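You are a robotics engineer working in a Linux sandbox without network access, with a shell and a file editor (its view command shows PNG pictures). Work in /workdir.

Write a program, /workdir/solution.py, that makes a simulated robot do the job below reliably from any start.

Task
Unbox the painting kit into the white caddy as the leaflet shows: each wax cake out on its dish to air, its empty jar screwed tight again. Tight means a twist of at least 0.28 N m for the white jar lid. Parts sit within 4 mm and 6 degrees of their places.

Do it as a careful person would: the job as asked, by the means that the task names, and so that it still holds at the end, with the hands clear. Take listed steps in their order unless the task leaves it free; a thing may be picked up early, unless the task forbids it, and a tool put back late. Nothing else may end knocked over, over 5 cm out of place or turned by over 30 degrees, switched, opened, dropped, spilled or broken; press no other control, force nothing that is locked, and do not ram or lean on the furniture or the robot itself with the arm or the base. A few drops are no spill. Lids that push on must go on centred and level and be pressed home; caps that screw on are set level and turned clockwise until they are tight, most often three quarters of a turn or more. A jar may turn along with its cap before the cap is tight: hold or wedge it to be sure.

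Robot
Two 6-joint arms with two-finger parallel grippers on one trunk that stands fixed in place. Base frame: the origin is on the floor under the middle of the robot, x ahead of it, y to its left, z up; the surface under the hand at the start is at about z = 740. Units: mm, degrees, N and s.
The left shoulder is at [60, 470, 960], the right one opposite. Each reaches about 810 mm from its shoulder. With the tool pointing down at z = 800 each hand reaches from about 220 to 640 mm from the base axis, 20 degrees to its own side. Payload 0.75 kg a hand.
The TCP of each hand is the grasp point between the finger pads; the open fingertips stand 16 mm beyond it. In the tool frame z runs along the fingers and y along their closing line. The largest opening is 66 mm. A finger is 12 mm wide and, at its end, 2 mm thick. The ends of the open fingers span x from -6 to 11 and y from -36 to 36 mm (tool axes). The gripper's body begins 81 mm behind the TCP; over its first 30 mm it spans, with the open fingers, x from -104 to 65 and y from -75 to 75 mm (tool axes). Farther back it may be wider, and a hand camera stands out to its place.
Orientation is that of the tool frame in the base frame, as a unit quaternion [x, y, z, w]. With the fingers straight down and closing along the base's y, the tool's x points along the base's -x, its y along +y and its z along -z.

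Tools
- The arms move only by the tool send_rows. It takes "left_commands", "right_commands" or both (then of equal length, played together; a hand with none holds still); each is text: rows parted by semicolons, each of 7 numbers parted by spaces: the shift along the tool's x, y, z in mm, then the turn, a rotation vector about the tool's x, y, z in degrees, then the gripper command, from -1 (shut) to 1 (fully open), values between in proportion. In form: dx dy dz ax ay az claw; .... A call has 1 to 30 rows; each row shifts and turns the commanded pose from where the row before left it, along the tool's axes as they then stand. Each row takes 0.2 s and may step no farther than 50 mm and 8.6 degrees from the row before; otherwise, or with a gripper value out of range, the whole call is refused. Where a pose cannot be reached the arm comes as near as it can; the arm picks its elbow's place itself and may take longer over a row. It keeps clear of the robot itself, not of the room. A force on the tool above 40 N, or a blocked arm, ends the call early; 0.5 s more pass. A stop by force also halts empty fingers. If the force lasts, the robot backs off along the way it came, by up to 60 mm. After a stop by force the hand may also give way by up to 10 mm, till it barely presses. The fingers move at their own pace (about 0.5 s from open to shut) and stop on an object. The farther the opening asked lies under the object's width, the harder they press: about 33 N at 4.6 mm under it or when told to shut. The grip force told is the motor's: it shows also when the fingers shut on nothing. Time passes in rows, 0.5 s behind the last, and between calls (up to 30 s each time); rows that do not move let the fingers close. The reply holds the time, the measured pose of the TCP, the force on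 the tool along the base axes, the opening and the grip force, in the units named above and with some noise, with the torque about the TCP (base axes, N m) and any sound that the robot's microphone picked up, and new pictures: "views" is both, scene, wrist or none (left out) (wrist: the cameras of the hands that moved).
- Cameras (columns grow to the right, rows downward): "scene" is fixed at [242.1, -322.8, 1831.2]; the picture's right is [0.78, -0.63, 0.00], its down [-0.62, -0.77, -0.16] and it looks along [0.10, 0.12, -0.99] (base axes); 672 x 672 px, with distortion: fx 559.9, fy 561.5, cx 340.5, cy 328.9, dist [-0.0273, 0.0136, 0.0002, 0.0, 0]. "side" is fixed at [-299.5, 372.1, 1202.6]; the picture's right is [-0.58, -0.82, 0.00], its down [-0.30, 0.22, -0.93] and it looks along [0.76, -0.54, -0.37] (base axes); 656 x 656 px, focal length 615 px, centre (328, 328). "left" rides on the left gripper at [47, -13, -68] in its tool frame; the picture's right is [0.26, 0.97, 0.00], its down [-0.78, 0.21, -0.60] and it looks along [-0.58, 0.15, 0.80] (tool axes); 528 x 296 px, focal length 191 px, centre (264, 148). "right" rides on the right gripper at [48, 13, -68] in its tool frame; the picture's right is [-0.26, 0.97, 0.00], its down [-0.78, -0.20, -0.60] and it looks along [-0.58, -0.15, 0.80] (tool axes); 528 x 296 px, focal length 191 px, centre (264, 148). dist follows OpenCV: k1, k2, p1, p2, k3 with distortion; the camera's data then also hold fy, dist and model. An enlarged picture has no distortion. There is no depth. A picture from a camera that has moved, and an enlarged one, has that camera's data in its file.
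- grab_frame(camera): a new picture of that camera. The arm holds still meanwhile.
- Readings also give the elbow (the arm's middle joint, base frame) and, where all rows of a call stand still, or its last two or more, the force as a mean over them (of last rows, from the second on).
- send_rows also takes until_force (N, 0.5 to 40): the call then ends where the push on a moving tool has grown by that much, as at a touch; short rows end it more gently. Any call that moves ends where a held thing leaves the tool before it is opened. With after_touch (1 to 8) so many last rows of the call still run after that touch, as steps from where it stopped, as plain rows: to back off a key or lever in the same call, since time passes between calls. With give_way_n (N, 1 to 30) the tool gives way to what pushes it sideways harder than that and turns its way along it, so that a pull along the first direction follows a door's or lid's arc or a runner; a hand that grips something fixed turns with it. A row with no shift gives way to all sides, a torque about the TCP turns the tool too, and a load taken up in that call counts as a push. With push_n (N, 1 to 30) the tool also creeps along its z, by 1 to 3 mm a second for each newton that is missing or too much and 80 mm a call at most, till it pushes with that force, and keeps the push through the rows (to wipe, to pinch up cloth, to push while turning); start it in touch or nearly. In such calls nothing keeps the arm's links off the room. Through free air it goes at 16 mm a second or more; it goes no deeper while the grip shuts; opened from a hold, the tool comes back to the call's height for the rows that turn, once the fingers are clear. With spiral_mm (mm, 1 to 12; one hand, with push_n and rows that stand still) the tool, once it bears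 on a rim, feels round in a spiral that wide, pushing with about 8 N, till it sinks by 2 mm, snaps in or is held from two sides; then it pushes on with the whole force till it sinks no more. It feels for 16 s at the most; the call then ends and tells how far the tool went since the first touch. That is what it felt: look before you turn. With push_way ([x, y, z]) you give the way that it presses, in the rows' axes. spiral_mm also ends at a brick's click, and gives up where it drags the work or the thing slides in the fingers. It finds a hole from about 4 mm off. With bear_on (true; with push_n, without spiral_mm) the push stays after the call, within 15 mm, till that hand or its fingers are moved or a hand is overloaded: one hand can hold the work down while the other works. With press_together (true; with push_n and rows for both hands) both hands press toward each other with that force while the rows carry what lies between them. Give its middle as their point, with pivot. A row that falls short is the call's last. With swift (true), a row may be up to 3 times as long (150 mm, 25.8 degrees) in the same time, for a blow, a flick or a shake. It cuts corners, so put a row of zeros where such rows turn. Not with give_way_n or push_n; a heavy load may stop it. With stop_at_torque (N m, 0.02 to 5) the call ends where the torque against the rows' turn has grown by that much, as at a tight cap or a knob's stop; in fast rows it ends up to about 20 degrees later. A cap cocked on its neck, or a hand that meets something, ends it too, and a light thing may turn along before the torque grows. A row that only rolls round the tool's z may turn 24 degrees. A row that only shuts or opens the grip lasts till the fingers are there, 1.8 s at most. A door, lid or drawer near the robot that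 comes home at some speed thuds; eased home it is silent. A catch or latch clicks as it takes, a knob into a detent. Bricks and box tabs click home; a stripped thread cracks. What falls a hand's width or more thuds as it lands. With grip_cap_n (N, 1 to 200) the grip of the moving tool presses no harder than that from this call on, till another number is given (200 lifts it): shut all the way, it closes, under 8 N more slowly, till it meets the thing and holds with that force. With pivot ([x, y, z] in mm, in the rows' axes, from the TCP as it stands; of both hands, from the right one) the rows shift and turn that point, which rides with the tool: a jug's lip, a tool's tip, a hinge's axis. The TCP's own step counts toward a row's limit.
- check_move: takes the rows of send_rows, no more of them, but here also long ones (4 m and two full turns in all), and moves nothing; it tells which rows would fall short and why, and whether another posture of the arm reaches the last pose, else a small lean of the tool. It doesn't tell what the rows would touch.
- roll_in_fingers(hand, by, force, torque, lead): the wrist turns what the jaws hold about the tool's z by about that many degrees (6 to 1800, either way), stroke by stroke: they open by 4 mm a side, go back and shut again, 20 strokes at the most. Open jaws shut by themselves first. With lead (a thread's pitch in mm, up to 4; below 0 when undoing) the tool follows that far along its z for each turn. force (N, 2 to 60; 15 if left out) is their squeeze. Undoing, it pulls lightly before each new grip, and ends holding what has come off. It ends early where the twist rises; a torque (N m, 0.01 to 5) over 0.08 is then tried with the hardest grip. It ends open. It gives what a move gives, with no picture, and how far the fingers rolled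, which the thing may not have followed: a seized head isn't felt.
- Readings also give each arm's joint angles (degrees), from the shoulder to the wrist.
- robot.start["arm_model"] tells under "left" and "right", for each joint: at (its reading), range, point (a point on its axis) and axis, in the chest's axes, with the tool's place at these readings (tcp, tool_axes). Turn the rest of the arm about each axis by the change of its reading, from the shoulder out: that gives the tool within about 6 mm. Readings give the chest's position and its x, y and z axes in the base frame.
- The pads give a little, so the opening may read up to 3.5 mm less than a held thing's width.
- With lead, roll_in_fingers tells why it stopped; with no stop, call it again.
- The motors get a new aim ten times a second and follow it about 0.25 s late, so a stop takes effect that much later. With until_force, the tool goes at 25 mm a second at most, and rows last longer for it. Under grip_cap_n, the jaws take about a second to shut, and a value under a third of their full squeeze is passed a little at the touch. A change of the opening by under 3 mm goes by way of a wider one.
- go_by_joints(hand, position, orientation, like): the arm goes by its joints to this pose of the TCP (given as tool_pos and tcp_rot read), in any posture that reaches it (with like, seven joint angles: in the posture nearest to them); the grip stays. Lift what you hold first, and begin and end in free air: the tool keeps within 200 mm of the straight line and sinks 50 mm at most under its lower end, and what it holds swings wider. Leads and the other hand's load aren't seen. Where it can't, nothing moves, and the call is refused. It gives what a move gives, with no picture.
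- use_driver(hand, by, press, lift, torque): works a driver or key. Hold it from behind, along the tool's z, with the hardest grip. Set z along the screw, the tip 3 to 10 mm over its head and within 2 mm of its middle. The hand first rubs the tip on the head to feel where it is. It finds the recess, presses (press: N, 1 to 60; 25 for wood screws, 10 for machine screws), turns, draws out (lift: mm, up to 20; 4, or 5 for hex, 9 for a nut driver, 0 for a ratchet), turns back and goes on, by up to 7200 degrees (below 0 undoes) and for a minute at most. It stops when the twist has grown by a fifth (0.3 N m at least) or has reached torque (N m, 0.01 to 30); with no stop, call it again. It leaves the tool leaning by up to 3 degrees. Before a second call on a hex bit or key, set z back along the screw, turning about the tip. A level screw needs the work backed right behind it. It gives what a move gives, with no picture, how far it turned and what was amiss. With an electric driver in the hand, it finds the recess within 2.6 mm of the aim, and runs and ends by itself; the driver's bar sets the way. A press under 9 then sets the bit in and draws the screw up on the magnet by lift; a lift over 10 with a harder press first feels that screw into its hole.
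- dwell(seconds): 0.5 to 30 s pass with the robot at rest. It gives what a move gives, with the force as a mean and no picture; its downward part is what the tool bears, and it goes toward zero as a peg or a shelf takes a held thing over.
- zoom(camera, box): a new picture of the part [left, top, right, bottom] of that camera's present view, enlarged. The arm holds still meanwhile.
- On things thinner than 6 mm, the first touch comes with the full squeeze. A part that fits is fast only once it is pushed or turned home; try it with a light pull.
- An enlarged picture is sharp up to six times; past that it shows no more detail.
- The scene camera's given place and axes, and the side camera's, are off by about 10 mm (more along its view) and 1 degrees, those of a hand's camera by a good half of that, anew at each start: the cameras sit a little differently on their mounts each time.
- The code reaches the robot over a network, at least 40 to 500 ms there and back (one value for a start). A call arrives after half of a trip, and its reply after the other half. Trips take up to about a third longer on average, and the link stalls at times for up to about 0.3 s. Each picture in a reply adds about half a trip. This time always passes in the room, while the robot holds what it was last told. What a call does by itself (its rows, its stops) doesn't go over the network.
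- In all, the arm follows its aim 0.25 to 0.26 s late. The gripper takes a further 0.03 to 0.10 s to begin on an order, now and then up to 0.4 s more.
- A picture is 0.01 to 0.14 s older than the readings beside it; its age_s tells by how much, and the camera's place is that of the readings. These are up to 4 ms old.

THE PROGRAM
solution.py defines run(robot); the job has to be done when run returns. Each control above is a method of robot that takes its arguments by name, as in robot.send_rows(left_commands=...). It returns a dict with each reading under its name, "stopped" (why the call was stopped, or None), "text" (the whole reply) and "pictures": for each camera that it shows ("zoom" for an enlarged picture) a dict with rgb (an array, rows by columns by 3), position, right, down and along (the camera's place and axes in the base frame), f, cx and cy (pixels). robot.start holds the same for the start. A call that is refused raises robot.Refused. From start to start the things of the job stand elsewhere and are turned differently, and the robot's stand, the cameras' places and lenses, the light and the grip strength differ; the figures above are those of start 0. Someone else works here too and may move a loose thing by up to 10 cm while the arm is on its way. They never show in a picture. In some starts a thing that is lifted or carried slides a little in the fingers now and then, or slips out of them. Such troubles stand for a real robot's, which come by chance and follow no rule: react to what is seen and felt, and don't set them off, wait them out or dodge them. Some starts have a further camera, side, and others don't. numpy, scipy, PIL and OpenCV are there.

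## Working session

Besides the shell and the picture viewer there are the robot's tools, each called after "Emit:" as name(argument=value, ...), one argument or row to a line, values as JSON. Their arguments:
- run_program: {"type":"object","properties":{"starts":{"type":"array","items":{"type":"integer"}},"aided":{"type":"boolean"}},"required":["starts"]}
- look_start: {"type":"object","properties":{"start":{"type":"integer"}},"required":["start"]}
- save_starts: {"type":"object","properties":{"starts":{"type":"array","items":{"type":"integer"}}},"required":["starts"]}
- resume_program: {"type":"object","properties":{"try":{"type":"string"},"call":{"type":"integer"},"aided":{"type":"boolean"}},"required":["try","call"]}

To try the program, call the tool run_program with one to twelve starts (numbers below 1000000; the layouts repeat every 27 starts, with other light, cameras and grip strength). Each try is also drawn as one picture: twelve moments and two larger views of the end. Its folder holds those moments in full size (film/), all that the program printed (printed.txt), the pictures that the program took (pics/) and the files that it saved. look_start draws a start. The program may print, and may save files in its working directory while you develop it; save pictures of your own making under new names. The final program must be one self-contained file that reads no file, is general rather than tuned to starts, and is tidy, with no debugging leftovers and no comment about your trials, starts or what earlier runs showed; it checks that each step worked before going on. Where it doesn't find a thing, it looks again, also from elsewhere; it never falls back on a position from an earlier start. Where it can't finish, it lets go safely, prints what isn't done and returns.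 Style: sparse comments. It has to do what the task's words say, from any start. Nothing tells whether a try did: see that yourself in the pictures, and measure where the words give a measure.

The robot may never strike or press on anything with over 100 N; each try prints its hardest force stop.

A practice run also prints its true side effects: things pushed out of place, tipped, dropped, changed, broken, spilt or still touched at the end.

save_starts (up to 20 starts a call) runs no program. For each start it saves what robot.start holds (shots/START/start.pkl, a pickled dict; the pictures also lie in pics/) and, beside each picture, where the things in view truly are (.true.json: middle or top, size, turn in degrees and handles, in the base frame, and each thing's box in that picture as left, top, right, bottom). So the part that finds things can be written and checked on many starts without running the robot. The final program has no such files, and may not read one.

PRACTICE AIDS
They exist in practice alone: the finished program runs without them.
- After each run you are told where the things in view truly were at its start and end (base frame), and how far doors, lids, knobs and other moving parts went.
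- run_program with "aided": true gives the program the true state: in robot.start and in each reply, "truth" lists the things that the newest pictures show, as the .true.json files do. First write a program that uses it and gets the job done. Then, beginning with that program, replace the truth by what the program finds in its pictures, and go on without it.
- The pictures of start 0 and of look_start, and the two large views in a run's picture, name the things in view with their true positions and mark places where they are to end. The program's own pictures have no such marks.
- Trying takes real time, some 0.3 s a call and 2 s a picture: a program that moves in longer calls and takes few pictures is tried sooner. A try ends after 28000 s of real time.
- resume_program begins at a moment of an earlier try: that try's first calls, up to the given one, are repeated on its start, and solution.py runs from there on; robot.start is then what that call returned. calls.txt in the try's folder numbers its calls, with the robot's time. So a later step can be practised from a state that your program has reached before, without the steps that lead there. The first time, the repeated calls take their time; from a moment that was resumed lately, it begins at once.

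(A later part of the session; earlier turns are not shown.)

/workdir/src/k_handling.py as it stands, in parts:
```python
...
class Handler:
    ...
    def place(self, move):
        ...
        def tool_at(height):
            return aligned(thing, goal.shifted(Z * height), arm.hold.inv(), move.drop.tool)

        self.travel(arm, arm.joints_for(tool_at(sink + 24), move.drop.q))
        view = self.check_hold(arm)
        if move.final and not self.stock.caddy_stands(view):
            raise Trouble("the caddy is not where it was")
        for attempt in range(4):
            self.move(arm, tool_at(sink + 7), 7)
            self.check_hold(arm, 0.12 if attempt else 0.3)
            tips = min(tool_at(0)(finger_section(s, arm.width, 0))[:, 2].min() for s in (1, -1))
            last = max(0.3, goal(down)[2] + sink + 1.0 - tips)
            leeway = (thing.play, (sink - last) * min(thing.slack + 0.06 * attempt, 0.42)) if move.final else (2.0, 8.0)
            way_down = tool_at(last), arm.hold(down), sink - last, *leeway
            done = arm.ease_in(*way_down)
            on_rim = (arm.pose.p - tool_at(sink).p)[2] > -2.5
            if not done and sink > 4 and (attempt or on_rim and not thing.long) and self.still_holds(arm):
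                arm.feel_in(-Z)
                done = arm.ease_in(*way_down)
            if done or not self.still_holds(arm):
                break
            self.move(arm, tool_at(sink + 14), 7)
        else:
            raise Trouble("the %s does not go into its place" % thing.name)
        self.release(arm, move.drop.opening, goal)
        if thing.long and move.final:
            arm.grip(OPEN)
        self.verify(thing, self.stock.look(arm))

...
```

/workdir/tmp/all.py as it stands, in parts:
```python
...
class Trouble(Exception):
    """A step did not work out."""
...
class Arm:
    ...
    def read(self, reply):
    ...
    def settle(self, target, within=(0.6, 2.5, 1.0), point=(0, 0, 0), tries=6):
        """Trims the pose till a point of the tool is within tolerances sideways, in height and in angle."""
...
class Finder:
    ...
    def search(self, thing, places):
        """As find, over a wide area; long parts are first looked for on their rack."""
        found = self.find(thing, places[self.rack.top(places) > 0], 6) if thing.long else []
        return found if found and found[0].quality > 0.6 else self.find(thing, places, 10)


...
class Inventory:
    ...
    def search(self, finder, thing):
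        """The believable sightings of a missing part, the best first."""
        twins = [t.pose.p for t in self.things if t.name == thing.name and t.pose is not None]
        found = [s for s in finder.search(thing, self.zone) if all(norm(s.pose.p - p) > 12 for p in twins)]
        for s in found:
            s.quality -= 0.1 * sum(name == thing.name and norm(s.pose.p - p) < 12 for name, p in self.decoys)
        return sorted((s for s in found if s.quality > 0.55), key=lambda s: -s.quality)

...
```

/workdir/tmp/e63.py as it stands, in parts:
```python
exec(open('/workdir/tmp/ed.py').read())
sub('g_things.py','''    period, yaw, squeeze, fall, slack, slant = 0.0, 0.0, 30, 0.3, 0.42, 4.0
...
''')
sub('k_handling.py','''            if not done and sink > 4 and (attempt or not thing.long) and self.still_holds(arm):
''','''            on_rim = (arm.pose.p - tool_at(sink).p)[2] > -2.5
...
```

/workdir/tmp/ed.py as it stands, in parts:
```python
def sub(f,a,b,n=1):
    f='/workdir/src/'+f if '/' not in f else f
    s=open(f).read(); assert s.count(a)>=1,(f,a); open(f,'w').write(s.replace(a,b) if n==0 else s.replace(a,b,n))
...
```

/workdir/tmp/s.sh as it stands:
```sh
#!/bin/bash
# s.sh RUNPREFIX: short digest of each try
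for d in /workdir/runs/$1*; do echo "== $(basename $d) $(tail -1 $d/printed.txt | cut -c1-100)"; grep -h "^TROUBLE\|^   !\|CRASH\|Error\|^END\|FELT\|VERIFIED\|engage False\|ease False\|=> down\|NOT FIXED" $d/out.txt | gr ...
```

Emit:
run_program(
  starts=[136,140,143,146,148,149,151,154],
  aided=true,
)

```text
start 136: the program ran to its end; ended at 760 s after 415 calls; force stops 0; side effects: none; picture: runs/035_start136/film.png
truly, at the start (base frame, mm): wax jar middle [288.0, 363.0, 758.0], turned 166.0 degrees; pink wax cake middle [315.0, 275.0, 758.0], turned -90.0 degrees; lilac sorting tray middle [400.0, 227.0, 761.0], turned -90.0 degrees; pink placing pen middle [377.0, -282.0, 778.0], turned 90.0 degrees; pink drill tube middle [261.0, -146.0, 776.0], turned -9.0 degrees; wax jar middle [320.0, 230.0, 767.0], turned 66.0 degrees; blue wax cake middle [315.0, 179.0, 758.0], turned -90.0 degrees; lilac sorting tray middle [480.0, 227.0, 761.0], turned -90.0 degrees; blue placing pen middle [377.0, -392.0, 778.0], turned 90.0 degrees; blue drill tube middle [552.0, -431.0, 776.0], turned -156.0 degrees; guarded tweezers middle [377.0, -337.0, 774.0], turned 90.0 degrees; white jar lid middle [288.0, 366.0, 769.0], turned 166.0 degrees; white jar lid middle [320.0, 230.0, 778.0], turned 66.0 degrees; white desk caddy middle [420.0, -55.0, 775.0], turned -90.0 degrees; unboxing project board middle [395.0, -55.0, 744.0], turned -90.0 degrees; purple kit carton middle [395.0, 227.0, 759.0], turned -90.0 degrees
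truly, at the end (base frame, mm): wax jar middle [359.0, -159.0, 771.0], turned 16.0 degrees; pink wax cake middle [359.0, -18.0, 766.0], turned 141.0 degrees; lilac sorting tray middle [418.0, 8.0, 768.0], turned 90.0 degrees; pink placing pen middle [485.0, -3.0, 817.0], turned -104.0 degrees; pink drill tube middle [485.0, 50.0, 803.0], turned 99.0 degrees; wax jar middle [359.0, 50.0, 771.0], turned -140.0 degrees; blue wax cake middle [360.0, -91.0, 766.0], turned 139.0 degrees; lilac sorting tray middle [418.0, -117.0, 768.0], turned 90.0 degrees; blue placing pen middle [484.0, -106.0, 817.0], turned -130.0 degrees; blue drill tube middle [485.0, -161.0, 803.0], turned 37.0 degrees; guarded tweezers middle [485.0, -54.0, 817.0], turned -90.0 degrees; white jar lid middle [359.0, -159.0, 782.0], turned 16.0 degrees; white jar lid middle [359.0, 50.0, 782.0], turned -140.0 degrees; purple kit carton middle [395.0, 227.0, 759.0], turned -90.0 degrees; upturned carton top middle [395.0, -339.0, 763.0], turned -90.0 degrees; unboxing project board middle [395.0, -55.0, 744.0], turned -90.0 degrees
All parts are in the caddy, and both lids are tight.

start 140: the program ran to its end; ended at 720 s after 465 calls; force stops 0; side effects: none; picture: runs/035_start140/film.png
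truly, at the start (base frame, mm): wax jar middle [358.0, 312.0, 767.0], turned 38.0 degrees; pink wax cake middle [365.0, 275.0, 758.0], turned -90.0 degrees; lilac sorting tray middle [424.0, 254.0, 761.0], turned 88.0 degrees; pink placing pen middle [427.0, -283.0, 778.0], turned 90.0 degrees; pink drill tube middle [567.0, -361.0, 780.0], turned 124.0 degrees; wax jar middle [315.0, 18.0, 763.0], turned 150.0 degrees; blue wax cake middle [365.0, 179.0, 758.0], turned -90.0 degrees; lilac sorting tray middle [525.0, 155.0, 761.0], turned -168.0 degrees; blue placing pen middle [427.0, -393.0, 778.0], turned 90.0 degrees; blue drill tube middle [640.0, -363.0, 752.0], turned -91.0 degrees; guarded tweezers middle [427.0, -337.0, 774.0], turned 90.0 degrees; white jar lid middle [358.0, 312.0, 778.0], turned 38.0 degrees; white jar lid middle [315.0, 18.0, 774.0], turned 150.0 degrees; purple kit carton middle [445.0, 227.0, 759.0], turned -90.0 degrees; unboxing project board middle [445.0, -55.0, 744.0], turned -90.0 degrees; white desk caddy middle [470.0, -55.0, 775.0], turned -90.0 degrees
truly, at the end (base frame, mm): wax jar middle [409.0, 51.0, 771.0], turned -17.0 degrees; pink wax cake middle [410.0, -21.0, 766.0], turned 117.0 degrees; lilac sorting tray middle [469.0, 7.0, 768.0], turned -90.0 degrees; pink placing pen middle [534.0, -3.0, 817.0], turned -105.0 degrees; pink drill tube middle [534.0, 50.0, 803.0], turned 97.0 degrees; wax jar middle [409.0, -161.0, 771.0], turned -134.0 degrees; blue wax cake middle [408.0, -91.0, 766.0], turned 133.0 degrees; lilac sorting tray middle [468.0, -118.0, 768.0], turned 90.0 degrees; blue placing pen middle [536.0, -106.0, 817.0], turned -120.0 degrees; blue drill tube middle [534.0, -160.0, 803.0], turned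 -51.0 degrees; guarded tweezers middle [535.0, -55.0, 817.0], turned -91.0 degrees; white jar lid middle [409.0, 51.0, 782.0], turned -17.0 degrees; white jar lid middle [409.0, -161.0, 782.0], turned -134.0 degrees; purple kit carton middle [445.0, 227.0, 759.0], turned -90.0 degrees
All parts are in the caddy, and both lids are tight.

start 143: the program ran to its end; ended at 683 s after 408 calls; force stops 0; side effects: none; picture: runs/035_start143/film.png
truly, at the start (base frame, mm): wax jar middle [574.0, 258.0, 754.0], turned -106.0 degrees; pink wax cake middle [315.0, 275.0, 758.0], turned -90.0 degrees; lilac sorting tray middle [377.0, 210.0, 761.0], turned 58.0 degrees; pink placing pen middle [377.0, -283.0, 778.0], turned 90.0 degrees; pink drill tube middle [569.0, -10.0, 767.0], turned -37.0 degrees; wax jar middle [351.0, 364.0, 758.0], turned 10.0 degrees; blue wax cake middle [315.0, 179.0, 758.0], turned -90.0 degrees; lilac sorting tray middle [480.0, 227.0, 761.0], turned -90.0 degrees; blue placing pen middle [377.0, -393.0, 778.0], turned 90.0 degrees; blue drill tube middle [417.0, -487.0, 767.0], turned 46.0 degrees; guarded tweezers middle [377.0, -337.0, 774.0], turned 90.0 degrees; white jar lid middle [574.0, 258.0, 765.0], turned -106.0 degrees; white jar lid middle [351.0, 367.0, 769.0], turned 10.0 degrees; white desk caddy middle [420.0, -55.0, 775.0], turned -90.0 degrees; purple kit carton middle [395.0, 227.0, 759.0], turned -90.0 degrees; upturned carton top middle [395.0, -337.0, 763.0], turned -90.0 degrees
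truly, at the end (base frame, mm): wax jar middle [359.0, 50.0, 771.0], turned -139.0 degrees; pink wax cake middle [360.0, -18.0, 766.0], turned 178.0 degrees; lilac sorting tray middle [418.0, 8.0, 768.0], turned 90.0 degrees; pink placing pen middle [485.0, -3.0, 817.0], turned -118.0 degrees; pink drill tube middle [485.0, 51.0, 803.0], turned 24.0 degrees; wax jar middle [359.0, -161.0, 771.0], turned -160.0 degrees; blue wax cake middle [358.0, -92.0, 766.0], turned 34.0 degrees; lilac sorting tray middle [419.0, -117.0, 768.0], turned 90.0 degrees; blue placing pen middle [485.0, -108.0, 817.0], turned -127.0 degrees; blue drill tube middle [484.0, -161.0, 803.0], turned -11.0 degrees; guarded tweezers middle [485.0, -56.0, 817.0], turned -90.0 degrees; white jar lid middle [359.0, 50.0, 782.0], turned -139.0 degrees; white jar lid middle [359.0, -161.0, 782.0], turned -160.0 degrees; purple kit carton middle [395.0, 227.0, 759.0], turned -90.0 degrees; upturned carton top middle [395.0, -339.0, 763.0], turned -90.0 degrees; unboxing project board middle [395.0, -55.0, 744.0], turned -90.0 degrees
All parts are in the caddy, and both lids are tight.

start 146: the program ran to its end; ended at 669 s after 428 calls; force stops 0; side effects: none; picture: runs/035_start146/film.png
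truly, at the start (base frame, mm): wax jar middle [309.0, 313.0, 767.0], turned -15.0 degrees; pink wax cake middle [315.0, 275.0, 758.0], turned -90.0 degrees; lilac sorting tray middle [409.0, 253.0, 761.0], turned -84.0 degrees; pink placing pen middle [377.0, -282.0, 778.0], turned 90.0 degrees; pink drill tube middle [363.0, -488.0, 767.0], turned 170.0 degrees; wax jar middle [487.0, 309.0, 767.0], turned 131.0 degrees; blue wax cake middle [315.0, 179.0, 758.0], turned -90.0 degrees; lilac sorting tray middle [489.0, 219.0, 761.0], turned -95.0 degrees; blue placing pen middle [377.0, -392.0, 778.0], turned 90.0 degrees; blue drill tube middle [573.0, -237.0, 767.0], turned 9.0 degrees; guarded tweezers middle [377.0, -337.0, 774.0], turned 90.0 degrees; white jar lid middle [309.0, 313.0, 778.0], turned -15.0 degrees; white jar lid middle [487.0, 309.0, 778.0], turned 131.0 degrees; white desk caddy middle [420.0, -55.0, 775.0], turned -90.0 degrees; unboxing project board middle [395.0, -55.0, 744.0], turned -90.0 degrees; upturned carton top middle [395.0, -337.0, 763.0], turned -90.0 degrees
truly, at the end (base frame, mm): wax jar middle [355.0, -160.0, 771.0], turned 154.0 degrees; pink wax cake middle [354.0, -22.0, 766.0], turned 165.0 degrees; lilac sorting tray middle [416.0, -118.0, 768.0], turned 90.0 degrees; pink placing pen middle [481.0, -3.0, 817.0], turned -105.0 degrees; pink drill tube middle [481.0, 49.0, 803.0], turned 30.0 degrees; wax jar middle [354.0, 49.0, 771.0], turned 53.0 degrees; blue wax cake middle [356.0, -94.0, 766.0], turned 149.0 degrees; lilac sorting tray middle [415.0, 7.0, 768.0], turned -90.0 degrees; blue placing pen middle [482.0, -108.0, 817.0], turned -127.0 degrees; blue drill tube middle [481.0, -161.0, 803.0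], turned 13.0 degrees; guarded tweezers middle [481.0, -56.0, 817.0], turned -89.0 degrees; white jar lid middle [355.0, -160.0, 782.0], turned 154.0 degrees; white jar lid middle [354.0, 49.0, 782.0], turned 53.0 degrees; purple kit carton middle [395.0, 227.0, 759.0], turned -90.0 degrees; upturned carton top middle [395.0, -339.0, 763.0], turned -90.0 degrees; unboxing project board middle [395.0, -55.0, 744.0], turned -90.0 degrees
All parts are in the caddy, and both lids are tight.

start 148: the program ran to its end; ended at 747 s after 448 calls; force stops 0; side effects: none; picture: runs/035_start148/film.png
truly, at the start (base frame, mm): wax jar middle [305.0, 35.0, 763.0], turned 51.0 degrees; pink wax cake middle [365.0, 225.0, 758.0], turned -90.0 degrees; lilac sorting tray middle [403.0, 209.0, 761.0], turned -109.0 degrees; pink placing pen middle [427.0, -333.0, 778.0], turned 90.0 degrees; pink drill tube middle [481.0, -299.0, 780.0], turned 10.0 degrees; wax jar middle [511.0, 108.0, 767.0], turned 110.0 degrees; blue wax cake middle [365.0, 129.0, 758.0], turned -90.0 degrees; lilac sorting tray middle [530.0, 202.0, 761.0], turned -118.0 degrees; blue placing pen middle [427.0, -443.0, 778.0], turned 90.0 degrees; blue drill tube middle [566.0, -395.0, 780.0], turned 48.0 degrees; guarded tweezers middle [427.0, -387.0, 774.0], turned 90.0 degrees; white jar lid middle [305.0, 35.0, 774.0], turned 51.0 degrees; white jar lid middle [511.0, 108.0, 778.0], turned 110.0 degrees; upturned carton top middle [445.0, -387.0, 763.0], turned -90.0 degrees; purple kit carton middle [445.0, 177.0, 759.0], turned -90.0 degrees; unboxing project board middle [445.0, -105.0, 744.0], turned -90.0 degrees
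truly, at the end (base frame, mm): wax jar middle [410.0, -210.0, 771.0], turned -164.0 degrees; pink wax cake middle [408.0, -68.0, 766.0], turned -165.0 degrees; lilac sorting tray middle [469.0, -166.0, 768.0], turned 90.0 degrees; pink placing pen middle [536.0, -52.0, 817.0], turned -46.0 degrees; pink drill tube middle [536.0, -1.0, 803.0], turned -41.0 degrees; wax jar middle [409.0, -1.0, 771.0], turned 97.0 degrees; blue wax cake middle [408.0, -140.0, 766.0], turned -21.0 degrees; lilac sorting tray middle [468.0, -43.0, 768.0], turned 90.0 degrees; blue placing pen middle [535.0, -157.0, 817.0], turned -127.0 degrees; blue drill tube middle [536.0, -209.0, 803.0], turned -35.0 degrees; guarded tweezers middle [534.0, -105.0, 817.0], turned -90.0 degrees; white jar lid middle [410.0, -210.0, 782.0], turned -164.0 degrees; white jar lid middle [409.0, -1.0, 782.0], turned 97.0 degrees
All parts are in the caddy, and both lids are tight.

start 149: the program ran to its end; ended at 757 s after 458 calls; force stops 0; side effects: none; picture: runs/035_start149/film.png
truly, at the start (base frame, mm): wax jar middle [381.0, 259.0, 767.0], turned -158.0 degrees; pink wax cake middle [315.0, 225.0, 758.0], turned -90.0 degrees; lilac sorting tray middle [399.0, 135.0, 761.0], turned 179.0 degrees; pink placing pen middle [377.0, -333.0, 778.0], turned 90.0 degrees; pink drill tube middle [465.0, -396.0, 780.0], turned -85.0 degrees; wax jar middle [304.0, 263.0, 767.0], turned 129.0 degrees; blue wax cake middle [315.0, 129.0, 758.0], turned -90.0 degrees; lilac sorting tray middle [480.0, 177.0, 761.0], turned -90.0 degrees; blue placing pen middle [377.0, -443.0, 778.0], turned 90.0 degrees; blue drill tube middle [278.0, -363.0, 780.0], turned 118.0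 degrees; guarded tweezers middle [377.0, -387.0, 774.0], turned 90.0 degrees; white jar lid middle [381.0, 259.0, 778.0], turned -158.0 degrees; white jar lid middle [304.0, 263.0, 778.0], turned 129.0 degrees; white desk caddy middle [420.0, -105.0, 775.0], turned -90.0 degrees; unboxing project board middle [395.0, -105.0, 744.0], turned -90.0 degrees; upturned carton top middle [395.0, -387.0, 763.0], turned -90.0 degrees
truly, at the end (base frame, mm): wax jar middle [360.0, -209.0, 771.0], turned 32.0 degrees; pink wax cake middle [359.0, -68.0, 766.0], turned 96.0 degrees; lilac sorting tray middle [419.0, -167.0, 768.0], turned -90.0 degrees; pink placing pen middle [485.0, -53.0, 817.0], turned -127.0 degrees; pink drill tube middle [487.0, 1.0, 803.0], turned 137.0 degrees; wax jar middle [360.0, 0.0, 771.0], turned -2.0 degrees; blue wax cake middle [359.0, -141.0, 766.0], turned 3.0 degrees; lilac sorting tray middle [420.0, -43.0, 768.0], turned -90.0 degrees; blue placing pen middle [486.0, -157.0, 817.0], turned -139.0 degrees; blue drill tube middle [484.0, -210.0, 803.0], turned -131.0 degrees; guarded tweezers middle [486.0, -104.0, 817.0], turned -90.0 degrees; white jar lid middle [360.0, -209.0, 782.0], turned 32.0 degrees; white jar lid middle [360.0, 0.0, 782.0], turned -2.0 degrees; purple kit carton middle [395.0, 178.0, 759.0], turned -90.0 degrees; unboxing project board middle [395.0, -105.0, 744.0], turned -90.0 degrees; upturned carton top middle [395.0, -389.0, 763.0], turned -90.0 degrees
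All parts are in the caddy, and both lids are tight.

start 151: the program ran to its end; ended at 698 s after 439 calls; force stops 0; side effects: none; picture: runs/035_start151/film.png
truly, at the start (base frame, mm): wax jar middle [323.0, 369.0, 754.0], turned 159.0 degrees; pink wax cake middle [315.0, 275.0, 758.0], turned -90.0 degrees; lilac sorting tray middle [390.0, 192.0, 761.0], turned 103.0 degrees; pink placing pen middle [377.0, -283.0, 778.0], turned 90.0 degrees; pink drill tube middle [280.0, -292.0, 780.0], turned 60.0 degrees; wax jar middle [469.0, 269.0, 767.0], turned 115.0 degrees; blue wax cake middle [315.0, 179.0, 758.0], turned -90.0 degrees; lilac sorting tray middle [570.0, 251.0, 754.0], turned -77.0 degrees; blue placing pen middle [377.0, -393.0, 778.0], turned 90.0 degrees; blue drill tube middle [580.0, -288.0, 760.0], turned 97.0 degrees; guarded tweezers middle [377.0, -337.0, 774.0], turned 90.0 degrees; white jar lid middle [323.0, 369.0, 765.0], turned 158.0 degrees; white jar lid middle [469.0, 269.0, 778.0], turned 115.0 degrees; white desk caddy middle [420.0, -55.0, 775.0], turned -90.0 degrees; unboxing project board middle [395.0, -55.0, 744.0], turned -90.0 degrees; purple kit carton middle [395.0, 227.0, 759.0], turned -90.0 degrees
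truly, at the end (base frame, mm): wax jar middle [359.0, -160.0, 771.0], turned -16.0 degrees; pink wax cake middle [359.0, -20.0, 766.0], turned 71.0 degrees; lilac sorting tray middle [420.0, 6.0, 768.0], turned -90.0 degrees; pink placing pen middle [485.0, -3.0, 817.0], turned -115.0 degrees; pink drill tube middle [486.0, 50.0, 803.0], turned -70.0 degrees; wax jar middle [358.0, 50.0, 771.0], turned 0.0 degrees; blue wax cake middle [358.0, -91.0, 766.0], turned 70.0 degrees; lilac sorting tray middle [419.0, -117.0, 768.0], turned -90.0 degrees; blue placing pen middle [485.0, -107.0, 817.0], turned -139.0 degrees; blue drill tube middle [485.0, -160.0, 803.0], turned 67.0 degrees; guarded tweezers middle [485.0, -55.0, 817.0], turned -90.0 degrees; white jar lid middle [359.0, -160.0, 782.0], turned -16.0 degrees; white jar lid middle [358.0, 50.0, 782.0], turned 0.0 degrees; purple kit carton middle [395.0, 227.0, 759.0], turned -90.0 degrees; upturned carton top middle [394.0, -338.0, 763.0], turned -90.0 degrees; unboxing project board middle [395.0, -55.0, 744.0], turned -90.0 degrees
All parts are in the caddy, and both lids are tight.

start 154: the program ran to its end; ended at 686 s after 434 calls; force stops 0; side effects: none; picture: runs/035_start154/film.png
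truly, at the start (base frame, mm): wax jar middle [282.0, 358.0, 759.0], turned -106.0 degrees; pink wax cake middle [315.0, 275.0, 758.0], turned -90.0 degrees; lilac sorting tray middle [407.0, 191.0, 761.0], turned 93.0 degrees; pink placing pen middle [377.0, -283.0, 778.0], turned 90.0 degrees; pink drill tube middle [287.0, -389.0, 780.0], turned -87.0 degrees; wax jar middle [286.0, -58.0, 763.0], turned 121.0 degrees; blue wax cake middle [315.0, 179.0, 758.0], turned -90.0 degrees; lilac sorting tray middle [480.0, 227.0, 761.0], turned -90.0 degrees; blue placing pen middle [377.0, -393.0, 778.0], turned 90.0 degrees; blue drill tube middle [308.0, -245.0, 780.0], turned -52.0 degrees; guarded tweezers middle [377.0, -337.0, 774.0], turned 90.0 degrees; white jar lid middle [282.0, 362.0, 770.0], turned -106.0 degrees; white jar lid middle [286.0, -58.0, 774.0], turned 121.0 degrees; white desk caddy middle [420.0, -55.0, 775.0], turned -90.0 degrees; unboxing project board middle [395.0, -55.0, 744.0], turned -90.0 degrees; upturned carton top middle [395.0, -337.0, 763.0], turned -90.0 degrees
truly, at the end (base frame, mm): pink wax cake middle [359.0, -18.0, 766.0], turned 117.0 degrees; lilac sorting tray middle [418.0, 8.0, 768.0], turned 90.0 degrees; pink placing pen middle [485.0, -3.0, 817.0], turned -111.0 degrees; pink drill tube middle [485.0, 49.0, 803.0], turned 110.0 degrees; wax jar middle [359.0, -160.0, 771.0], turned 111.0 degrees; blue wax cake middle [359.0, -91.0, 766.0], turned 148.0 degrees; lilac sorting tray middle [419.0, -117.0, 768.0], turned 90.0 degrees; blue placing pen middle [485.0, -106.0, 817.0], turned -133.0 degrees; blue drill tube middle [484.0, -160.0, 803.0], turned -66.0 degrees; guarded tweezers middle [485.0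, -55.0, 817.0], turned -90.0 degrees; white jar lid middle [358.0, 50.0, 782.0], turned 4.0 degrees; white jar lid middle [359.0, -160.0, 782.0], turned 111.0 degrees; purple kit carton middle [395.0, 227.0, 759.0], turned -90.0 degrees; upturned carton top middle [395.0, -338.0, 763.0], turned -90.0 degrees; unboxing project board middle [395.0, -55.0, 744.0], turned -90.0 degrees
All parts are in the caddy, and both lids are tight.
```

```bash
cd /workdir; tmp/s.sh 035 150 | head -70; grep -h "caddy" runs/035_start146/out.txt | cut -c1-220 | head
```

```text
== 035_start136 All parts are in the caddy, and both lids are tight.
  => down [1.27 0.13 0.07]
VERIFIED 362 365 blue pen True
END 755.5 414 []
== 035_start140 All parts are in the caddy, and both lids are tight.
  => down [0.15 0.32 0.09]
  => down [ 1.27  0.03 90.04]
  ease False (43.7, 1.5, 18.354) (-0.8 1.7 47.9 F0) (-1.2 0.1 45.6 F1) (-0.5 -0.2 44.3 F2) (-1.0 -1.2 40.0 F1) (0.6 -0.9 35.5 F0) (1.0 -0.1 28.9 F2) (
END 719.5 464 []
== 035_start143 All parts are in the caddy, and both lids are tight.
  => down [1.62 0.14 0.11]
END 680.4 407 []
== 035_start146 All parts are in the caddy, and both lids are tight.
  => down [1.21 0.06 0.26]
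TROUBLE 214 Trouble the lilac tray has moved
END 666.6 427 []
== 035_start148 All parts are in the caddy, and both lids are tight.
  => down [1.08 0.01 0.1 ]
  ease False (24.7, 0.8, 10.373999999999999) (-1.8 0.5 29.6 F0) (-2.4 -1.6 24.2 F1) (-1.1 -1.4 24.3 F1) (-0.2 -1.2 24.2 F1) (0.6 -0.5 24.4 F1) (2.2 0.
  FELT 8 [ -0.28  -0.01 -24.7    0.08   0.73  -0.13] [-0.9 -1.7  0.6]
END 743.9 446 []
== 035_start149 All parts are in the caddy, and both lids are tight.
  => down [1.41 0.02 0.04]
  => down [0.58 0.04 0.09]
  => down [1.76 2.48 3.27]
TROUBLE 273 Replan the lilac tray is in its place already
END 754.4 456 []
== 035_start151 All parts are in the caddy, and both lids are tight.
TROUBLE 195 Replan the lilac tray is not where it was thought to be
  => down [0.16 0.35 0.6 ]
  => down [ 0.99  0.07 90.03]
END 696.8 438 []
== 035_start154 All parts are in the caddy, and both lids are tight.
  ease False (7.7, 0.7, 1.232) (-0.5 -0.4 13.4 F0) (0.5 0.8 10.3 F1) (-0.2 1.1 9.1 F2) (-0.5 -0.1 9.1 F2) (-0.7 0.9 6.6 F1) (1.6 -0.2 4.5 F2) (1.2 -0.
  => down [0.96 0.36 0.37]
END 683.4 433 []
SURVEY 68 t 120.5 C [420. -55.   0.] [('caddy', array([-3.47, -1.27,  0.  ]))]
SURVEY 173 t 299.1 C [420. -55.   0.] [('caddy', array([-3.47, -1.27,  0.  ]))]
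SURVEY 225 t 394.9 C [420. -55.   0.] [('caddy', array([-3.47, -1.27,  0.  ]))]
SURVEY 259 t 436.8 C [420. -55.   0.] [('caddy', array([-3.47, -1.27,  0.  ]))]
SURVEY 316 t 519.6 C [420. -55.   0.] [('caddy', array([-3.47, -1.27,  0.  ]))]
SURVEY 385 t 613.0 C [420. -55.   0.] [('caddy', array([-3.47, -1.27,  0.  ])), ('right carton', array([ -25.35, -283.96,    0.  ]))]
SURVEY 427 t 666.6 C [420. -55.   0.] [('caddy', array([-3.47, -1.27,  0.  ])), ('right carton', array([ -25.35, -283.96,    0.  ]))]
```

```bash
cd /workdir; sed -n 13,62p runs/035_start146/out.txt | cut -c1-250
```

```text
TRANSFER 12 t 6.2 real 135 pink wax cake left 12 12 [-104.96  329.84  757.99] -> [-61.  36. 766.] final 0+0 q [ 44.  23. 122. -15.  42. -47.] [  61.   48.   69.   -8.   53. -145.]
  grip 14 (40,) 40.0 F [-4.3  6.5 -2.4]
  grip 16 (66.0,) 65.9 F [-3.5  5.5 -1.4]
  look 18 left  [ 2.48  5.99  1.64 -0.42  1.94  3.03] F [-3.5  5.5 -1.4]
  look 20 left  [ 0.35  0.22  0.15 -0.09  0.03 -0.05] F [ 4.  -7.3 -0.8]
  look 22 left  [ 1.45 -0.56 -0.33  0.   -0.07 -0.07] F [ 2.3 -3.4 -2. ]
  seek pink wax cake q 0.92 shown 1.00 tint 1.00 [-105.08  329.83  757.94] tilt 0.0 err [-0.08 -0.17 -0.06] true tilt 0 yaw -90.0 
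  settle [-0.96  1.39 -0.39] -> [ 0.32  0.39  0.52 -0.03  0.27  0.14] 0.4 in 1 F [ 1.1 -1.1  2.1]
  settle [ 1.06  1.59 -0.75] -> [ 1.06  1.59 -0.75  0.28  0.02  0.25] 1.0 in 0 F [-0.8  0.3  1.7]
  look 26 left NOT FIXED [0. 0. 0. 0. 0. 0.] F [-0.8  0.3  1.7]
  settle [ 1.04  1.16 -0.91] -> [0.23 0.45 0.29 0.34 0.04 0.02] 0.5 in 1 F [-1.   1.2  1.7]
  grip 28 (0, 5) 28.2 F [0.1 0.2 3.4]
  look 31 left  [-0.86 -0.39  0.12  0.03  0.16  0.05] F [-4.   5.5  0.8]
  hold q 0.87 shown 0.62 d [-0.01  0.05  0.1   0.01  0.03 -0.  ] w 28.2 [-61.57  37.28 793.38] tilt 0.2 err [-0.57  0.28 -0.62] true tilt 1 yaw 164.0
  look 33 left  [ 0.17 -0.12 -0.02 -0.04 -0.   -0.06] F [-0.8  2.1  0.5]
  hold q 0.73 shown 0.43 d [-0.1   0.02 -0.01  0.01  0.01  0.  ] w 28.2 [-60.02  34.37 777.1 ] tilt 0.4 err [-0.02  0.37 -0.9 ] true tilt 1 yaw 163.0
  ease True (np.float64(0.21628993175897904), 1.5, np.float64(0.0908417713387712)) (0.8 -1.5 7.3 F0) (-0.3 -0.8 3.6 F2) (-0.8 0.8 0.6 F1)
  grip 36 (41,) 41.0 F [-0.7  1.2  2. ]
  look 38 left  [-0.09  0.    0.26 -0.    0.01 -0.03] F [ 1.2 -0.7 -3.2]
  seek pink wax cake q 0.92 shown 0.67 tint 1.00 [-61.81  37.04 765.94] tilt 0.0 err [ 0.19  0.04 -0.06] true tilt 0 yaw 164.0 
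  => placed [1.32 0.06 0.04]
TRANSFER 38 t 77.6 real 217 blue wax cake left 24 24 [-104.9   233.95  757.99] -> [-61. -36. 766.] final 0+1 q [ 58.  38.  95. -18.  66. -31.] [  66.   55.   60.  -16.   44. -148.]
  look 40 left  [ 0.13  0.25 -0.26  0.04  0.06 -0.  ] F [-0.4  0.3  2.3]
  seek blue wax cake q 0.96 shown 1.00 tint 1.00 [-104.83  233.99  757.97] tilt 0.0 err [ 0.17 -0.01 -0.03] true tilt 0 yaw -90.0 
  settle [-1.3   2.87  0.39] -> [-0.01 -0.26 -0.45 -0.81 -0.42 -0.4 ] 0.7 in 1 F [-1.5  2.9  1.1]
  settle [-0.47  1.97 -0.06] -> [-0.33  0.45  0.04 -0.02  0.09  0.11] 0.3 in 1 F [-1.1  0.2  1.8]
  look 45 left NOT FIXED [0. 0. 0. 0. 0. 0.] F [-1.1  0.2  1.8]
  settle [-0.24  0.42 -0.19] -> [-0.24  0.42 -0.19 -0.01  0.11  0.11] 0.5 in 0 F [-1.1  0.2  1.8]
  grip 46 (0, 5) 27.8 F [-0.8  1.   2.1]
  look 49 left  [-0.36 -0.2   0.01 -0.    0.09  0.05] F [-1.4  4.   1.7]
  hold q 0.83 shown 0.45 d [ 0.39 -0.03  0.28  0.    0.01  0.  ] w 27.8 [-63.42 -36.56 793.48] tilt 0.4 err [-0.42 -0.56 -0.52] true tilt 0 yaw 145.0
  look 51 left  [ 0.13 -0.15  0.06 -0.02 -0.01 -0.06] F [-0.9  0.4  2.4]
  hold q 0.76 shown 0.33 d [-0.01 -0.01  0.01  0.   -0.    0.  ] w 27.8 [-61.39 -34.69 775.37] tilt 0.3 err [-0.39  0.31  0.37] true tilt 0 yaw 145.0
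  ease True (np.float64(2.0335223184575852), 1.5, np.float64(0.8540793737521858)) (-0.5 1.5 7.3 F0) (-0.5 1.8 3.2 F2) (0.2 -0.6 4.1 F2) (0.2 -0.3 2.1 F1) (0.7 -1.1 1.8 F2) (0.1 0.7 -2.0 F2)
  grip 57 (41,) 29.4 F [-1.5  3.3  2.3]
  look 59 left  [ 2.86  1.26  0.01  0.18 -0.25 -0.17] F [ 0.7 -0.8 -3.3]
  seek blue wax cake q 0.91 shown 0.70 tint 1.00 [-60.99 -37.95 765.99] tilt 0.0 err [ 3.01  1.05 -0.01] true tilt 0 yaw 149.0 
  => placed [1.95 0.01 0.01]
SURVEY 68 t 120.5 C [420. -55.   0.] [('caddy', array([-3.47, -1.27,  0.  ]))]
     pink wax cake [-65.43  35.53 765.94] tilt 0.0 err [ 0.57  2.53 -0.06] true tilt 0 yaw 165.0 placed 
     blue wax cake [-64.31 -39.46 765.99] tilt 0.0 err [-0.31 -0.46 -0.01] true tilt 0 yaw 149.0 placed 
     jar [ 66.82 363.65 768.51] tilt 0.1 err [-0.18 -0.35  0.01] true tilt 0 yaw 131.0  
     jar [-111.15  366.99  768.49] tilt 0.2 err [-0.15 -1.02 -0.01] true tilt 0 yaw -15.0  
     lilac tray [ 69.01 273.89 760.97] tilt 0.2 err [ 0.01 -0.11 -0.03] true tilt 0 yaw -95.0  
     lilac tray [-10.98 307.88 760.97] tilt 0.2 err [ 0.02 -0.12 -0.03] true tilt 0 yaw -84.0  
     pink tube [ -57.03 -432.91  766.99] tilt 0.0 err [-0.03  0.09 -0.01] true tilt 0 yaw 170.0  
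     blue tube [ 152.92 -181.92  766.99] tilt 0.0 err [-0.08  0.08 -0.01] true tilt 0 yaw 9.0  
     pink pen [ -43.04 -227.49  777.4 ] tilt 90.0 err [-0.04 -0.49 -0.6 ] true tilt 90 yaw 90.0  
     blue pen [ -43.06 -337.59  777.4 ] tilt 90.0 err [-0.06 -0.59 -0.6 ] true tilt 90 yaw 90.0  
     tweezers [ -42.82 -282.14  773.49] tilt 90.0 err [ 0.18 -0.14 -0.51] true tilt 90 yaw 90.0  
```

```bash
cd /workdir; grep -n -B12 -A3 "TROUBLE" runs/035_start149/out.txt | cut -c1-260; echo; grep -n -A8 "ease False" runs/035_start154/out.txt | cut -c1-420;  grep -n -B3 -A8 "ease False" runs/035_start140/out.txt | cut -c1-520
```

```text
190-  look 259 right  [-0.46  0.45  0.06 -0.02 -0.07 -0.08] F [-1.2  0.2  1.5]
191-  hold q 0.85 shown 0.50 d [ 0.2  -0.31  5.89  0.64  0.26 -0.25] w 2.1 [ -1.08 -61.49 789.91] tilt 0.5 err [ 0.92  0.51 -1.09] true tilt 0 yaw -90.0
192-  look 261 right  [-0.05 -0.1  -0.58 -0.01  0.03  0.01] F [0.4 0.7 1.1]
193-  hold q 0.89 shown 0.50 d [ 0.   -0.03  0.02  0.01  0.01  0.01] w 2.1 [ -0.72 -61.67 780.26] tilt 0.1 err [ 0.28  0.33 -0.74] true tilt 1 yaw -90.0
194-  ease True (4.7, 0.8, 1.175) (-0.1 0.3 12.5 F0) (-0.2 0.3 7.7 F2) (0.4 -0.1 5.1 F1) (0.9 -0.2 4.4 F1) (0.3 0.5 3.5 F2) (0.4 0.8 1.9 F2) (-0.5 0.1 0.4 F1)
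195-  grip 268 (14.4,) 14.0 F [0.2 0.8 1.6]
196-  look 270 right  [ 0.17  0.14  0.96  0.03 -0.1  -0.02] F [ 0.6  0.4 -4.3]
197-  seek lilac tray q 0.89 shown 0.56 tint 1.00 [ -2.32 -61.72 770.48] tilt 3.3 err [-1.32  0.28  2.48] true tilt 0 yaw -90.0 LEANS
198-  => down [1.76 2.48 3.27]
199-TRANSFER 270 t 489.7 real 1064 lilac tray right 3 0 [ -2.32 -61.72 770.48] -> [ -0.6  -61.89 768.  ] final 0+0 q [ 39.  33.  98.   8.  47. 130.] [ 40.  34.  95.   4.  51. 134.]
200-  look 273 right  [ 0.15 -0.08  0.1   0.1   0.13 -0.15] F [ 3.2  2.4 -2.2]
201-  seek lilac tray q 0.93 shown 0.64 tint 1.00 [ -1.41 -61.61 767.89] tilt 1.4 err [-0.41  0.39 -0.11] true tilt 0 yaw -90.0 LEANS
202:TROUBLE 273 Replan the lilac tray is in its place already
203-SURVEY 285 t 509.2 C [ 420. -105.    0.] [('caddy', array([0.61, 0.1 , 0.  ]))]
204-     pink wax cake [-60.85  37.17 765.88] tilt 0.0 err [ 0.15  0.17 -0.12] true tilt 0 yaw 96.0 placed 
205-     blue wax cake [-61.02 -36.3  765.97] tilt 0.0 err [-0.02 -0.3  -0.03] true tilt 0 yaw 3.0 placed 

115:  ease False (7.7, 0.7, 1.232) (-0.5 -0.4 13.4 F0) (0.5 0.8 10.3 F1) (-0.2 1.1 9.1 F2) (-0.5 -0.1 9.1 F2) (-0.7 0.9 6.6 F1) (1.6 -0.2 4.5 F2) (1.2 -0.3 2.7 F3) (1.1 -0.4 2.5 F6) (1.1 -0.7 2.4 F11)
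116-  look 169 left  [ 0.1  -0.07 -0.13 -0.03  0.   -0.01] F [0.8 0.8 1.6]
117-  hold q 0.80 shown 0.70 d [-0.    0.05  0.03  0.02  0.01  0.01] w 41.4 [-61.23 105.05 786.49] tilt 0.0 err [ 0.77  0.05 -1.01] true tilt 0 yaw 5.0
118-  ease True (7.7, 0.7, 1.694) (-0.3 0.1 13.8 F0) (-0.2 0.2 10.7 F1) (-1.1 0.8 7.2 F2) (-0.8 1.3 4.7 F2) (1.0 -0.7 2.5 F4) (1.0 -0.7 2.4 F5) (0.9 -0.7 2.4 F5) (0.5 -0.5 2.1 F0) (-0.4 0.2 0.2 F1)
119-  grip 178 (55,) 55.4 F [-1.1  0.6  1.7]
120-  look 180 left  [-0.16 -0.13  0.29  0.02  0.01 -0.05] F [ 1.1 -0.8 -3.3]
121-  seek jar q 0.97 shown 1.00 tint 1.00 [-60.92 105.36 772.15] tilt 0.0 err [ 1.08  0.36 -0.35] true tilt 0 yaw 4.0 
122-  => placed [0.37 0.35 0.04]
123-SURVEY 190 t 320.5 C [420. -55.   0.] []
284-  hold q 0.65 shown 0.36 d [-0.49  0.01 -0.17  0.02  0.21  0.02] w 8.6 [ 64.84 -51.74 882.41] tilt 0.6 err [0.84 0.26 0.41] true tilt 1 yaw -120.0
285-  look 386 right  [-0.09 -0.26 -0.04  0.03  0.   -0.01] F [1.1 1.1 0.3]
286-  hold q 0.73 shown 0.34 d [-0.01  0.03 -0.1   0.04  0.04  0.03] w 8.6 [ 64.27 -50.63 865.17] tilt 0.2 err [0.27 0.37 0.17] true tilt 0 yaw -119.0
287:  ease False (43.7, 1.5, 18.354) (-0.8 1.7 47.9 F0) (-1.2 0.1 45.6 F1) (-0.5 -0.2 44.3 F2) (-1.0 -1.2 40.0 F1) (0.6 -0.9 35.5 F0) (1.0 -0.1 28.9 F2) (1.6 1.5 27.7 F6) (2.0 1.7 27.6 F10) (2.0 1.5 27.5 F11) (2.0 1.3 27.4 F12)
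288-  look 398 right  [ 0.05 -0.08  0.03  0.06 -0.02 -0.06] F [-2.1 -1.6  1.1]
289-  hold q 0.68 shown 0.36 d [ 0.09  0.03 -0.02  0.08 -0.02  0.07] w 8.6 [ 65.86 -49.77 871.41] tilt 0.7 err [-0.14  0.23  0.41] true tilt 1 yaw -119.0
290-  ease True (43.7, 1.5, 18.354) (1.2 2.8 54.1 F0) (0.2 1.3 46.4 F2) (0.1 0.3 43.9 F1) (-0.0 -0.2 42.0 F1) (-0.5 -0.5 38.9 F1) (-0.2 0.4 32.9 F0) (1.4 0.6 28.0 F1) (0.5 -0.1 21.2 F1) (0.2 -0.9 13.5 F2) (0.0 -0.8 5.7 F2) (-0.3 -0.6 -0.1 F2)
291-  grip 409 (22,) 21.8 F [ 2.   1.8 -0.3]
292-  grip 411 (66.0,) 66.0 F [ 0.8  0.7 -2.4]
293-  look 412 right  [-0.1  -0.01 -0.24 -0.04 -0.02  0.11] F [ 0.8  0.7 -2.4]
294-  seek blue pen q 0.83 shown 0.40 tint 1.00 [ 66.23 -52.43 816.98] tilt 2.1 err [ 0.23 -1.43 -0.02] true tilt 2 yaw -120.0 
295-  => placed [1.44 0.02 2.09]
```

```bash
cd /workdir; python3 - <<'EOF'
import glob,re
import numpy as np
np.set_printoptions(precision=2,suppress=True,linewidth=200)
W={1:[],-1:[]}; CK=[]; J=[]
for d in sorted(glob.glob('runs/02[5-9]_*')+glob.glob('runs/03[345]_*')):
    try: L=open(d+'/out.txt').read().split('\n')
    except: continue
    cur=None
    for k,l in enumerate(L):
        if l.startswith('TRANSFER'): cur=l
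        if l.startswith('  ease') and cur and 'final' in cur:
            P=np.array(re.findall(r'\((-?[\d.]+) (-?[\d.]+) (-?[\d.]+) F(-?\d+)\)',l),float)
            if 'cake' in cur:
                g=next((x for x in L[k:k+3] if x.startswith('  grip')),''); m=re.search(r'\((\d+)[.\d]*,\) ([\d.]+)',g)
                CK.append((P[-1,2],m and float(m.group(1))-float(m.group(2))))
            if ' jar ' in cur:
                side=1 if re.search(r'-> \[ *-6\d\.?\d* +10',cur) else -1
                arm='left' if 'jar left' in cur else 'right'
                for a in P:
                    if 1.3<a[2]<3.6: J.append((side,arm=='left',*a))
        if 'SURVEY' in l: last=k
    for l in L[last:last+6]:
        m=re.match(r'     jar \[ *(\S+) +(\S+) +(\S+) *\]',l)
        if m:
            p=np.array(m.groups(),float); c=re.search(r"'caddy', array\(\[ *(\S+), +(\S+) *,",L[last]); c=np.array(c.groups(),float) if c else 0
            o=p[:2]-c-(-61,105*np.sign(p[1]))
            if np.abs(o).max()<3: W[int(np.sign(p[1]))].append(o)
for s in W: a=np.array(W[s]); print(s,len(a),a.mean(0),a.std(0),np.percentile(a,[5,95],axis=0).ravel())
CK.sort(key=lambda c:c[0]); print(len(CK),[(float(a),b and round(b,1)) for a,b in CK[:25]])
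J=np.array(J)
for s in (1,-1):
  for left in (1,0):
    a=J[(J[:,0]==s)&(J[:,1]==left)][:,2:]
    if len(a): print('well',s,'left',left,len(a),'jam',a[a[:,3]>=5][:,:2].tolist(),'\n free far',a[(a[:,3]<4)&(np.hypot(a[:,0],a[:,1])>1.0)][:,:2].tolist())
EOF
```

```text
1 57 [-0.05  0.01] [0.7  0.69] [-1.32 -0.98  0.98  0.91]
-1 56 [0.04 0.1 ] [0.65 0.62] [-0.83 -0.95  0.98  0.96]
119 [(-2.0, 11.6), (-1.8, 11.3), (-1.5, 11.1), (-1.5, 11.3), (-1.4, 0.3), (-1.3, -0.6), (-1.3, 0.2), (-1.2, 0.1), (-1.2, 0.3), (-0.9, 0.0), (-0.9, 0.3), (-0.9, 0.7), (-0.8, 0.2), (-0.8, 0.4), (-0.7, 0.2), (-0.7, 0.4), (-0.7, -0.1), (-0.6, 0.1), (-0.6, 0.0), (-0.6, 0.1), (-0.5, 0.2), (-0.5, 0.2), (-0.5, 0.0), (-0.5, -0.7), (-0.5, 0.1)]
well 1 left 1 83 jam [[1.3, -0.8], [1.3, -0.8], [1.2, -0.9], [0.4, -0.6], [0.6, -0.7], [0.9, -0.5], [1.0, -0.7], [0.7, -0.9], [0.8, -1.0], [0.9, -0.8], [1.2, -0.9], [1.3, -0.9], [1.0, -0.7], [-0.1, 0.8], [0.6, -0.6], [1.1, -0.4], [1.1, -0.7], [1.0, -0.7], [0.9, -0.7]] 
 free far [[-0.6, 1.1], [-0.1, 2.4], [1.3, -0.5], [0.5, 1.0], [3.1, 0.6], [-0.5, 1.2], [-0.1, -1.2], [-0.5, 1.0], [0.6, -1.5], [-1.4, 0.9], [-0.8, 1.2], [-1.1, 0.2], [-0.3, 1.0], [-0.5, 1.0], [-1.7, 1.7], [-0.6, 0.9], [-0.5, 0.9], [1.2, -0.6], [0.5, -0.9], [1.3, -1.0], [0.2, -1.1], [-0.7, 1.1], [-0.5, 1.0], [1.2, -0.3]]
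well 1 left 0 1 jam [] 
 free far [[0.6, 0.9]]
well -1 left 1 19 jam [[0.4, -1.1], [0.4, -1.1], [0.4, -1.1], [1.0, 0.0], [1.1, -0.2], [1.0, -1.3], [0.7, -1.4], [0.7, -1.4], [0.9, -1.4], [-0.1, 0.3]] 
 free far [[-1.0, 0.4], [0.4, 1.0], [1.5, -0.5], [-0.3, 1.6], [0.6, -1.3]]
well -1 left 0 9 jam [[-0.8, -0.9], [-1.3, -0.0], [-0.9, 0.3]] 
 free far [[-1.1, -0.8], [-0.8, -0.9], [-1.1, -0.8]]
```

```bash
cd /workdir; cat > tmp/e65.py <<'EOF'
exec(open('/workdir/tmp/ed.py').read())
sub('k_handling.py','''            raise Trouble("the %s does not go into its place" % thing.name)
''','''            raise Trouble("the %s does not go into its place" % thing.name)
        if last > 1:
            arm.settle(tool_at(last + 0.5), (3.0, 1.6, 4.0), arm.hold(down), 2)
''')
sub('k_handling.py','goal(down)[2] + sink + 1.0 - tips','goal(down)[2] + sink + 1.3 - tips')
EOF
python3 tmp/e65.py; grep -H "slipped\|has moved\|not to be seen\|missed the" runs/0[23]*/out.txt | cut -c1-130 | sed 's/runs.//; s/.out.txt//' | head -50; grep -h "  ease" runs/035*/out.txt | grep -o "ease [A-Za-z]* ([^,]*, [0-9.]*" | sed 's/np.float64(//; s/\(\.[0-9]\)[0-9]*/\1/' | sort | uniq -c | sort -rn | head -20
```

```text
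022_start27:TROUBLE 968 Trouble the fingers missed the pink tube
022_start29:TROUBLE 900 Trouble the pink pen is not to be seen
022_start30:TROUBLE 593 Trouble the blue pen is not to be seen
022_start30:TROUBLE 607 Trouble the blue pen is not to be seen
022_start30:TROUBLE 621 Trouble the blue pen is not to be seen
022_start30:TROUBLE 732 Trouble the blue pen is not to be seen
022_start30:TROUBLE 748 Trouble the blue pen is not to be seen
022_start30:TROUBLE 773 Trouble the blue pen is not to be seen
022_start30:TROUBLE 789 Trouble the blue pen is not to be seen
022_start30:TROUBLE 865 Trouble the blue pen is not to be seen
022_start30:TROUBLE 881 Trouble the blue pen is not to be seen
022_start30:TROUBLE 897 Trouble the blue pen is not to be seen
022_start30:TROUBLE 913 Trouble the blue pen is not to be seen
022_start32:TROUBLE 513 Trouble the blue pen is not to be seen
026_start42:TROUBLE 259 Trouble the blue tube is not to be seen
027_start28:TROUBLE 303 Trouble the blue pen has moved
027_start46:TROUBLE 146 Trouble the jar has moved
027_start48:TROUBLE 109 Trouble the jar has moved
027_start49:TROUBLE 75 Trouble the blue wax cake slipped out of the fingers
027_start49:TROUBLE 128 Trouble the fingers missed the blue wax cake
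027_start49:TROUBLE 178 Trouble the fingers missed the blue wax cake
027_start51:TROUBLE 46 Trouble the blue wax cake is not to be seen
027_start51:TROUBLE 65 Trouble the blue wax cake is not to be seen
027_start51:TROUBLE 179 Trouble the fingers missed the jar
027_start51:TROUBLE 204 Trouble the jar has moved
028_start51:TROUBLE 200 Trouble the lilac tray has moved
028_start53:TROUBLE 185 Trouble the lilac tray has moved
029_start56:TROUBLE 227 Trouble the second hand missed the jar
029_start56:TROUBLE 301 Trouble the jar has moved
029_start79:TROUBLE 480 Trouble the tweezers has moved
029_start79:TROUBLE 523 Trouble the fingers missed the tweezers
029_start79:TROUBLE 554 Trouble the fingers missed the tweezers
029_start79:TROUBLE 582 Trouble the fingers missed the tweezers
029_start79:TROUBLE 612 Trouble the fingers missed the tweezers
029_start79:TROUBLE 625 Trouble the tweezers has moved
029_start79:TROUBLE 649 Trouble the tweezers has moved
029_start79:TROUBLE 678 Trouble the tweezers has moved
030_start56:    raise Trouble("the second hand missed the jar")
030_start56:<run_path>.Trouble: the second hand missed the jar
030_start57:    raise Trouble("the second hand missed the jar")
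030_start57:<run_path>.Trouble: the second hand missed the jar
030_start59:    raise Trouble("the second hand missed the jar")
030_start59:<run_path>.Trouble: the second hand missed the jar
033_start79:TROUBLE 42 Trouble the blue wax cake is not to be seen
034_start124:TROUBLE 174 Trouble the lilac tray is not to be seen
034_start124:TROUBLE 186 Trouble the lilac tray is not to be seen
034_start124:TROUBLE 198 Trouble the lilac tray is not to be seen
034_start124:TROUBLE 210 Trouble the lilac tray is not to be seen
034_start124:TROUBLE 222 Trouble the lilac tray is not to be seen
034_start124:TROUBLE 454 Trouble the jar is not to be seen
     16 ease True (7.7, 0.7
     16 ease True (43.7, 1.5
     16 ease True (24.7, 0.8
     12 ease True (4.7, 0.8
     11 ease True (-0.3, 2.0
      8 ease True (43.7, 0.9
      3 ease True (0.2), 1.5
      2 ease True (2.1), 1.5
      2 ease True (0.5), 1.5
      2 ease True (0.4), 1.5
      1 ease True (4.6), 0.8
      1 ease True (4.3), 0.8
      1 ease True (4.0), 0.8
      1 ease True (3.6), 0.8
      1 ease True (3.0), 1.5
      1 ease True (2.3), 1.5
      1 ease True (2.0), 1.5
      1 ease True (1.2), 1.5
      1 ease True (0.9), 1.5
      1 ease True (0.8), 1.5
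```

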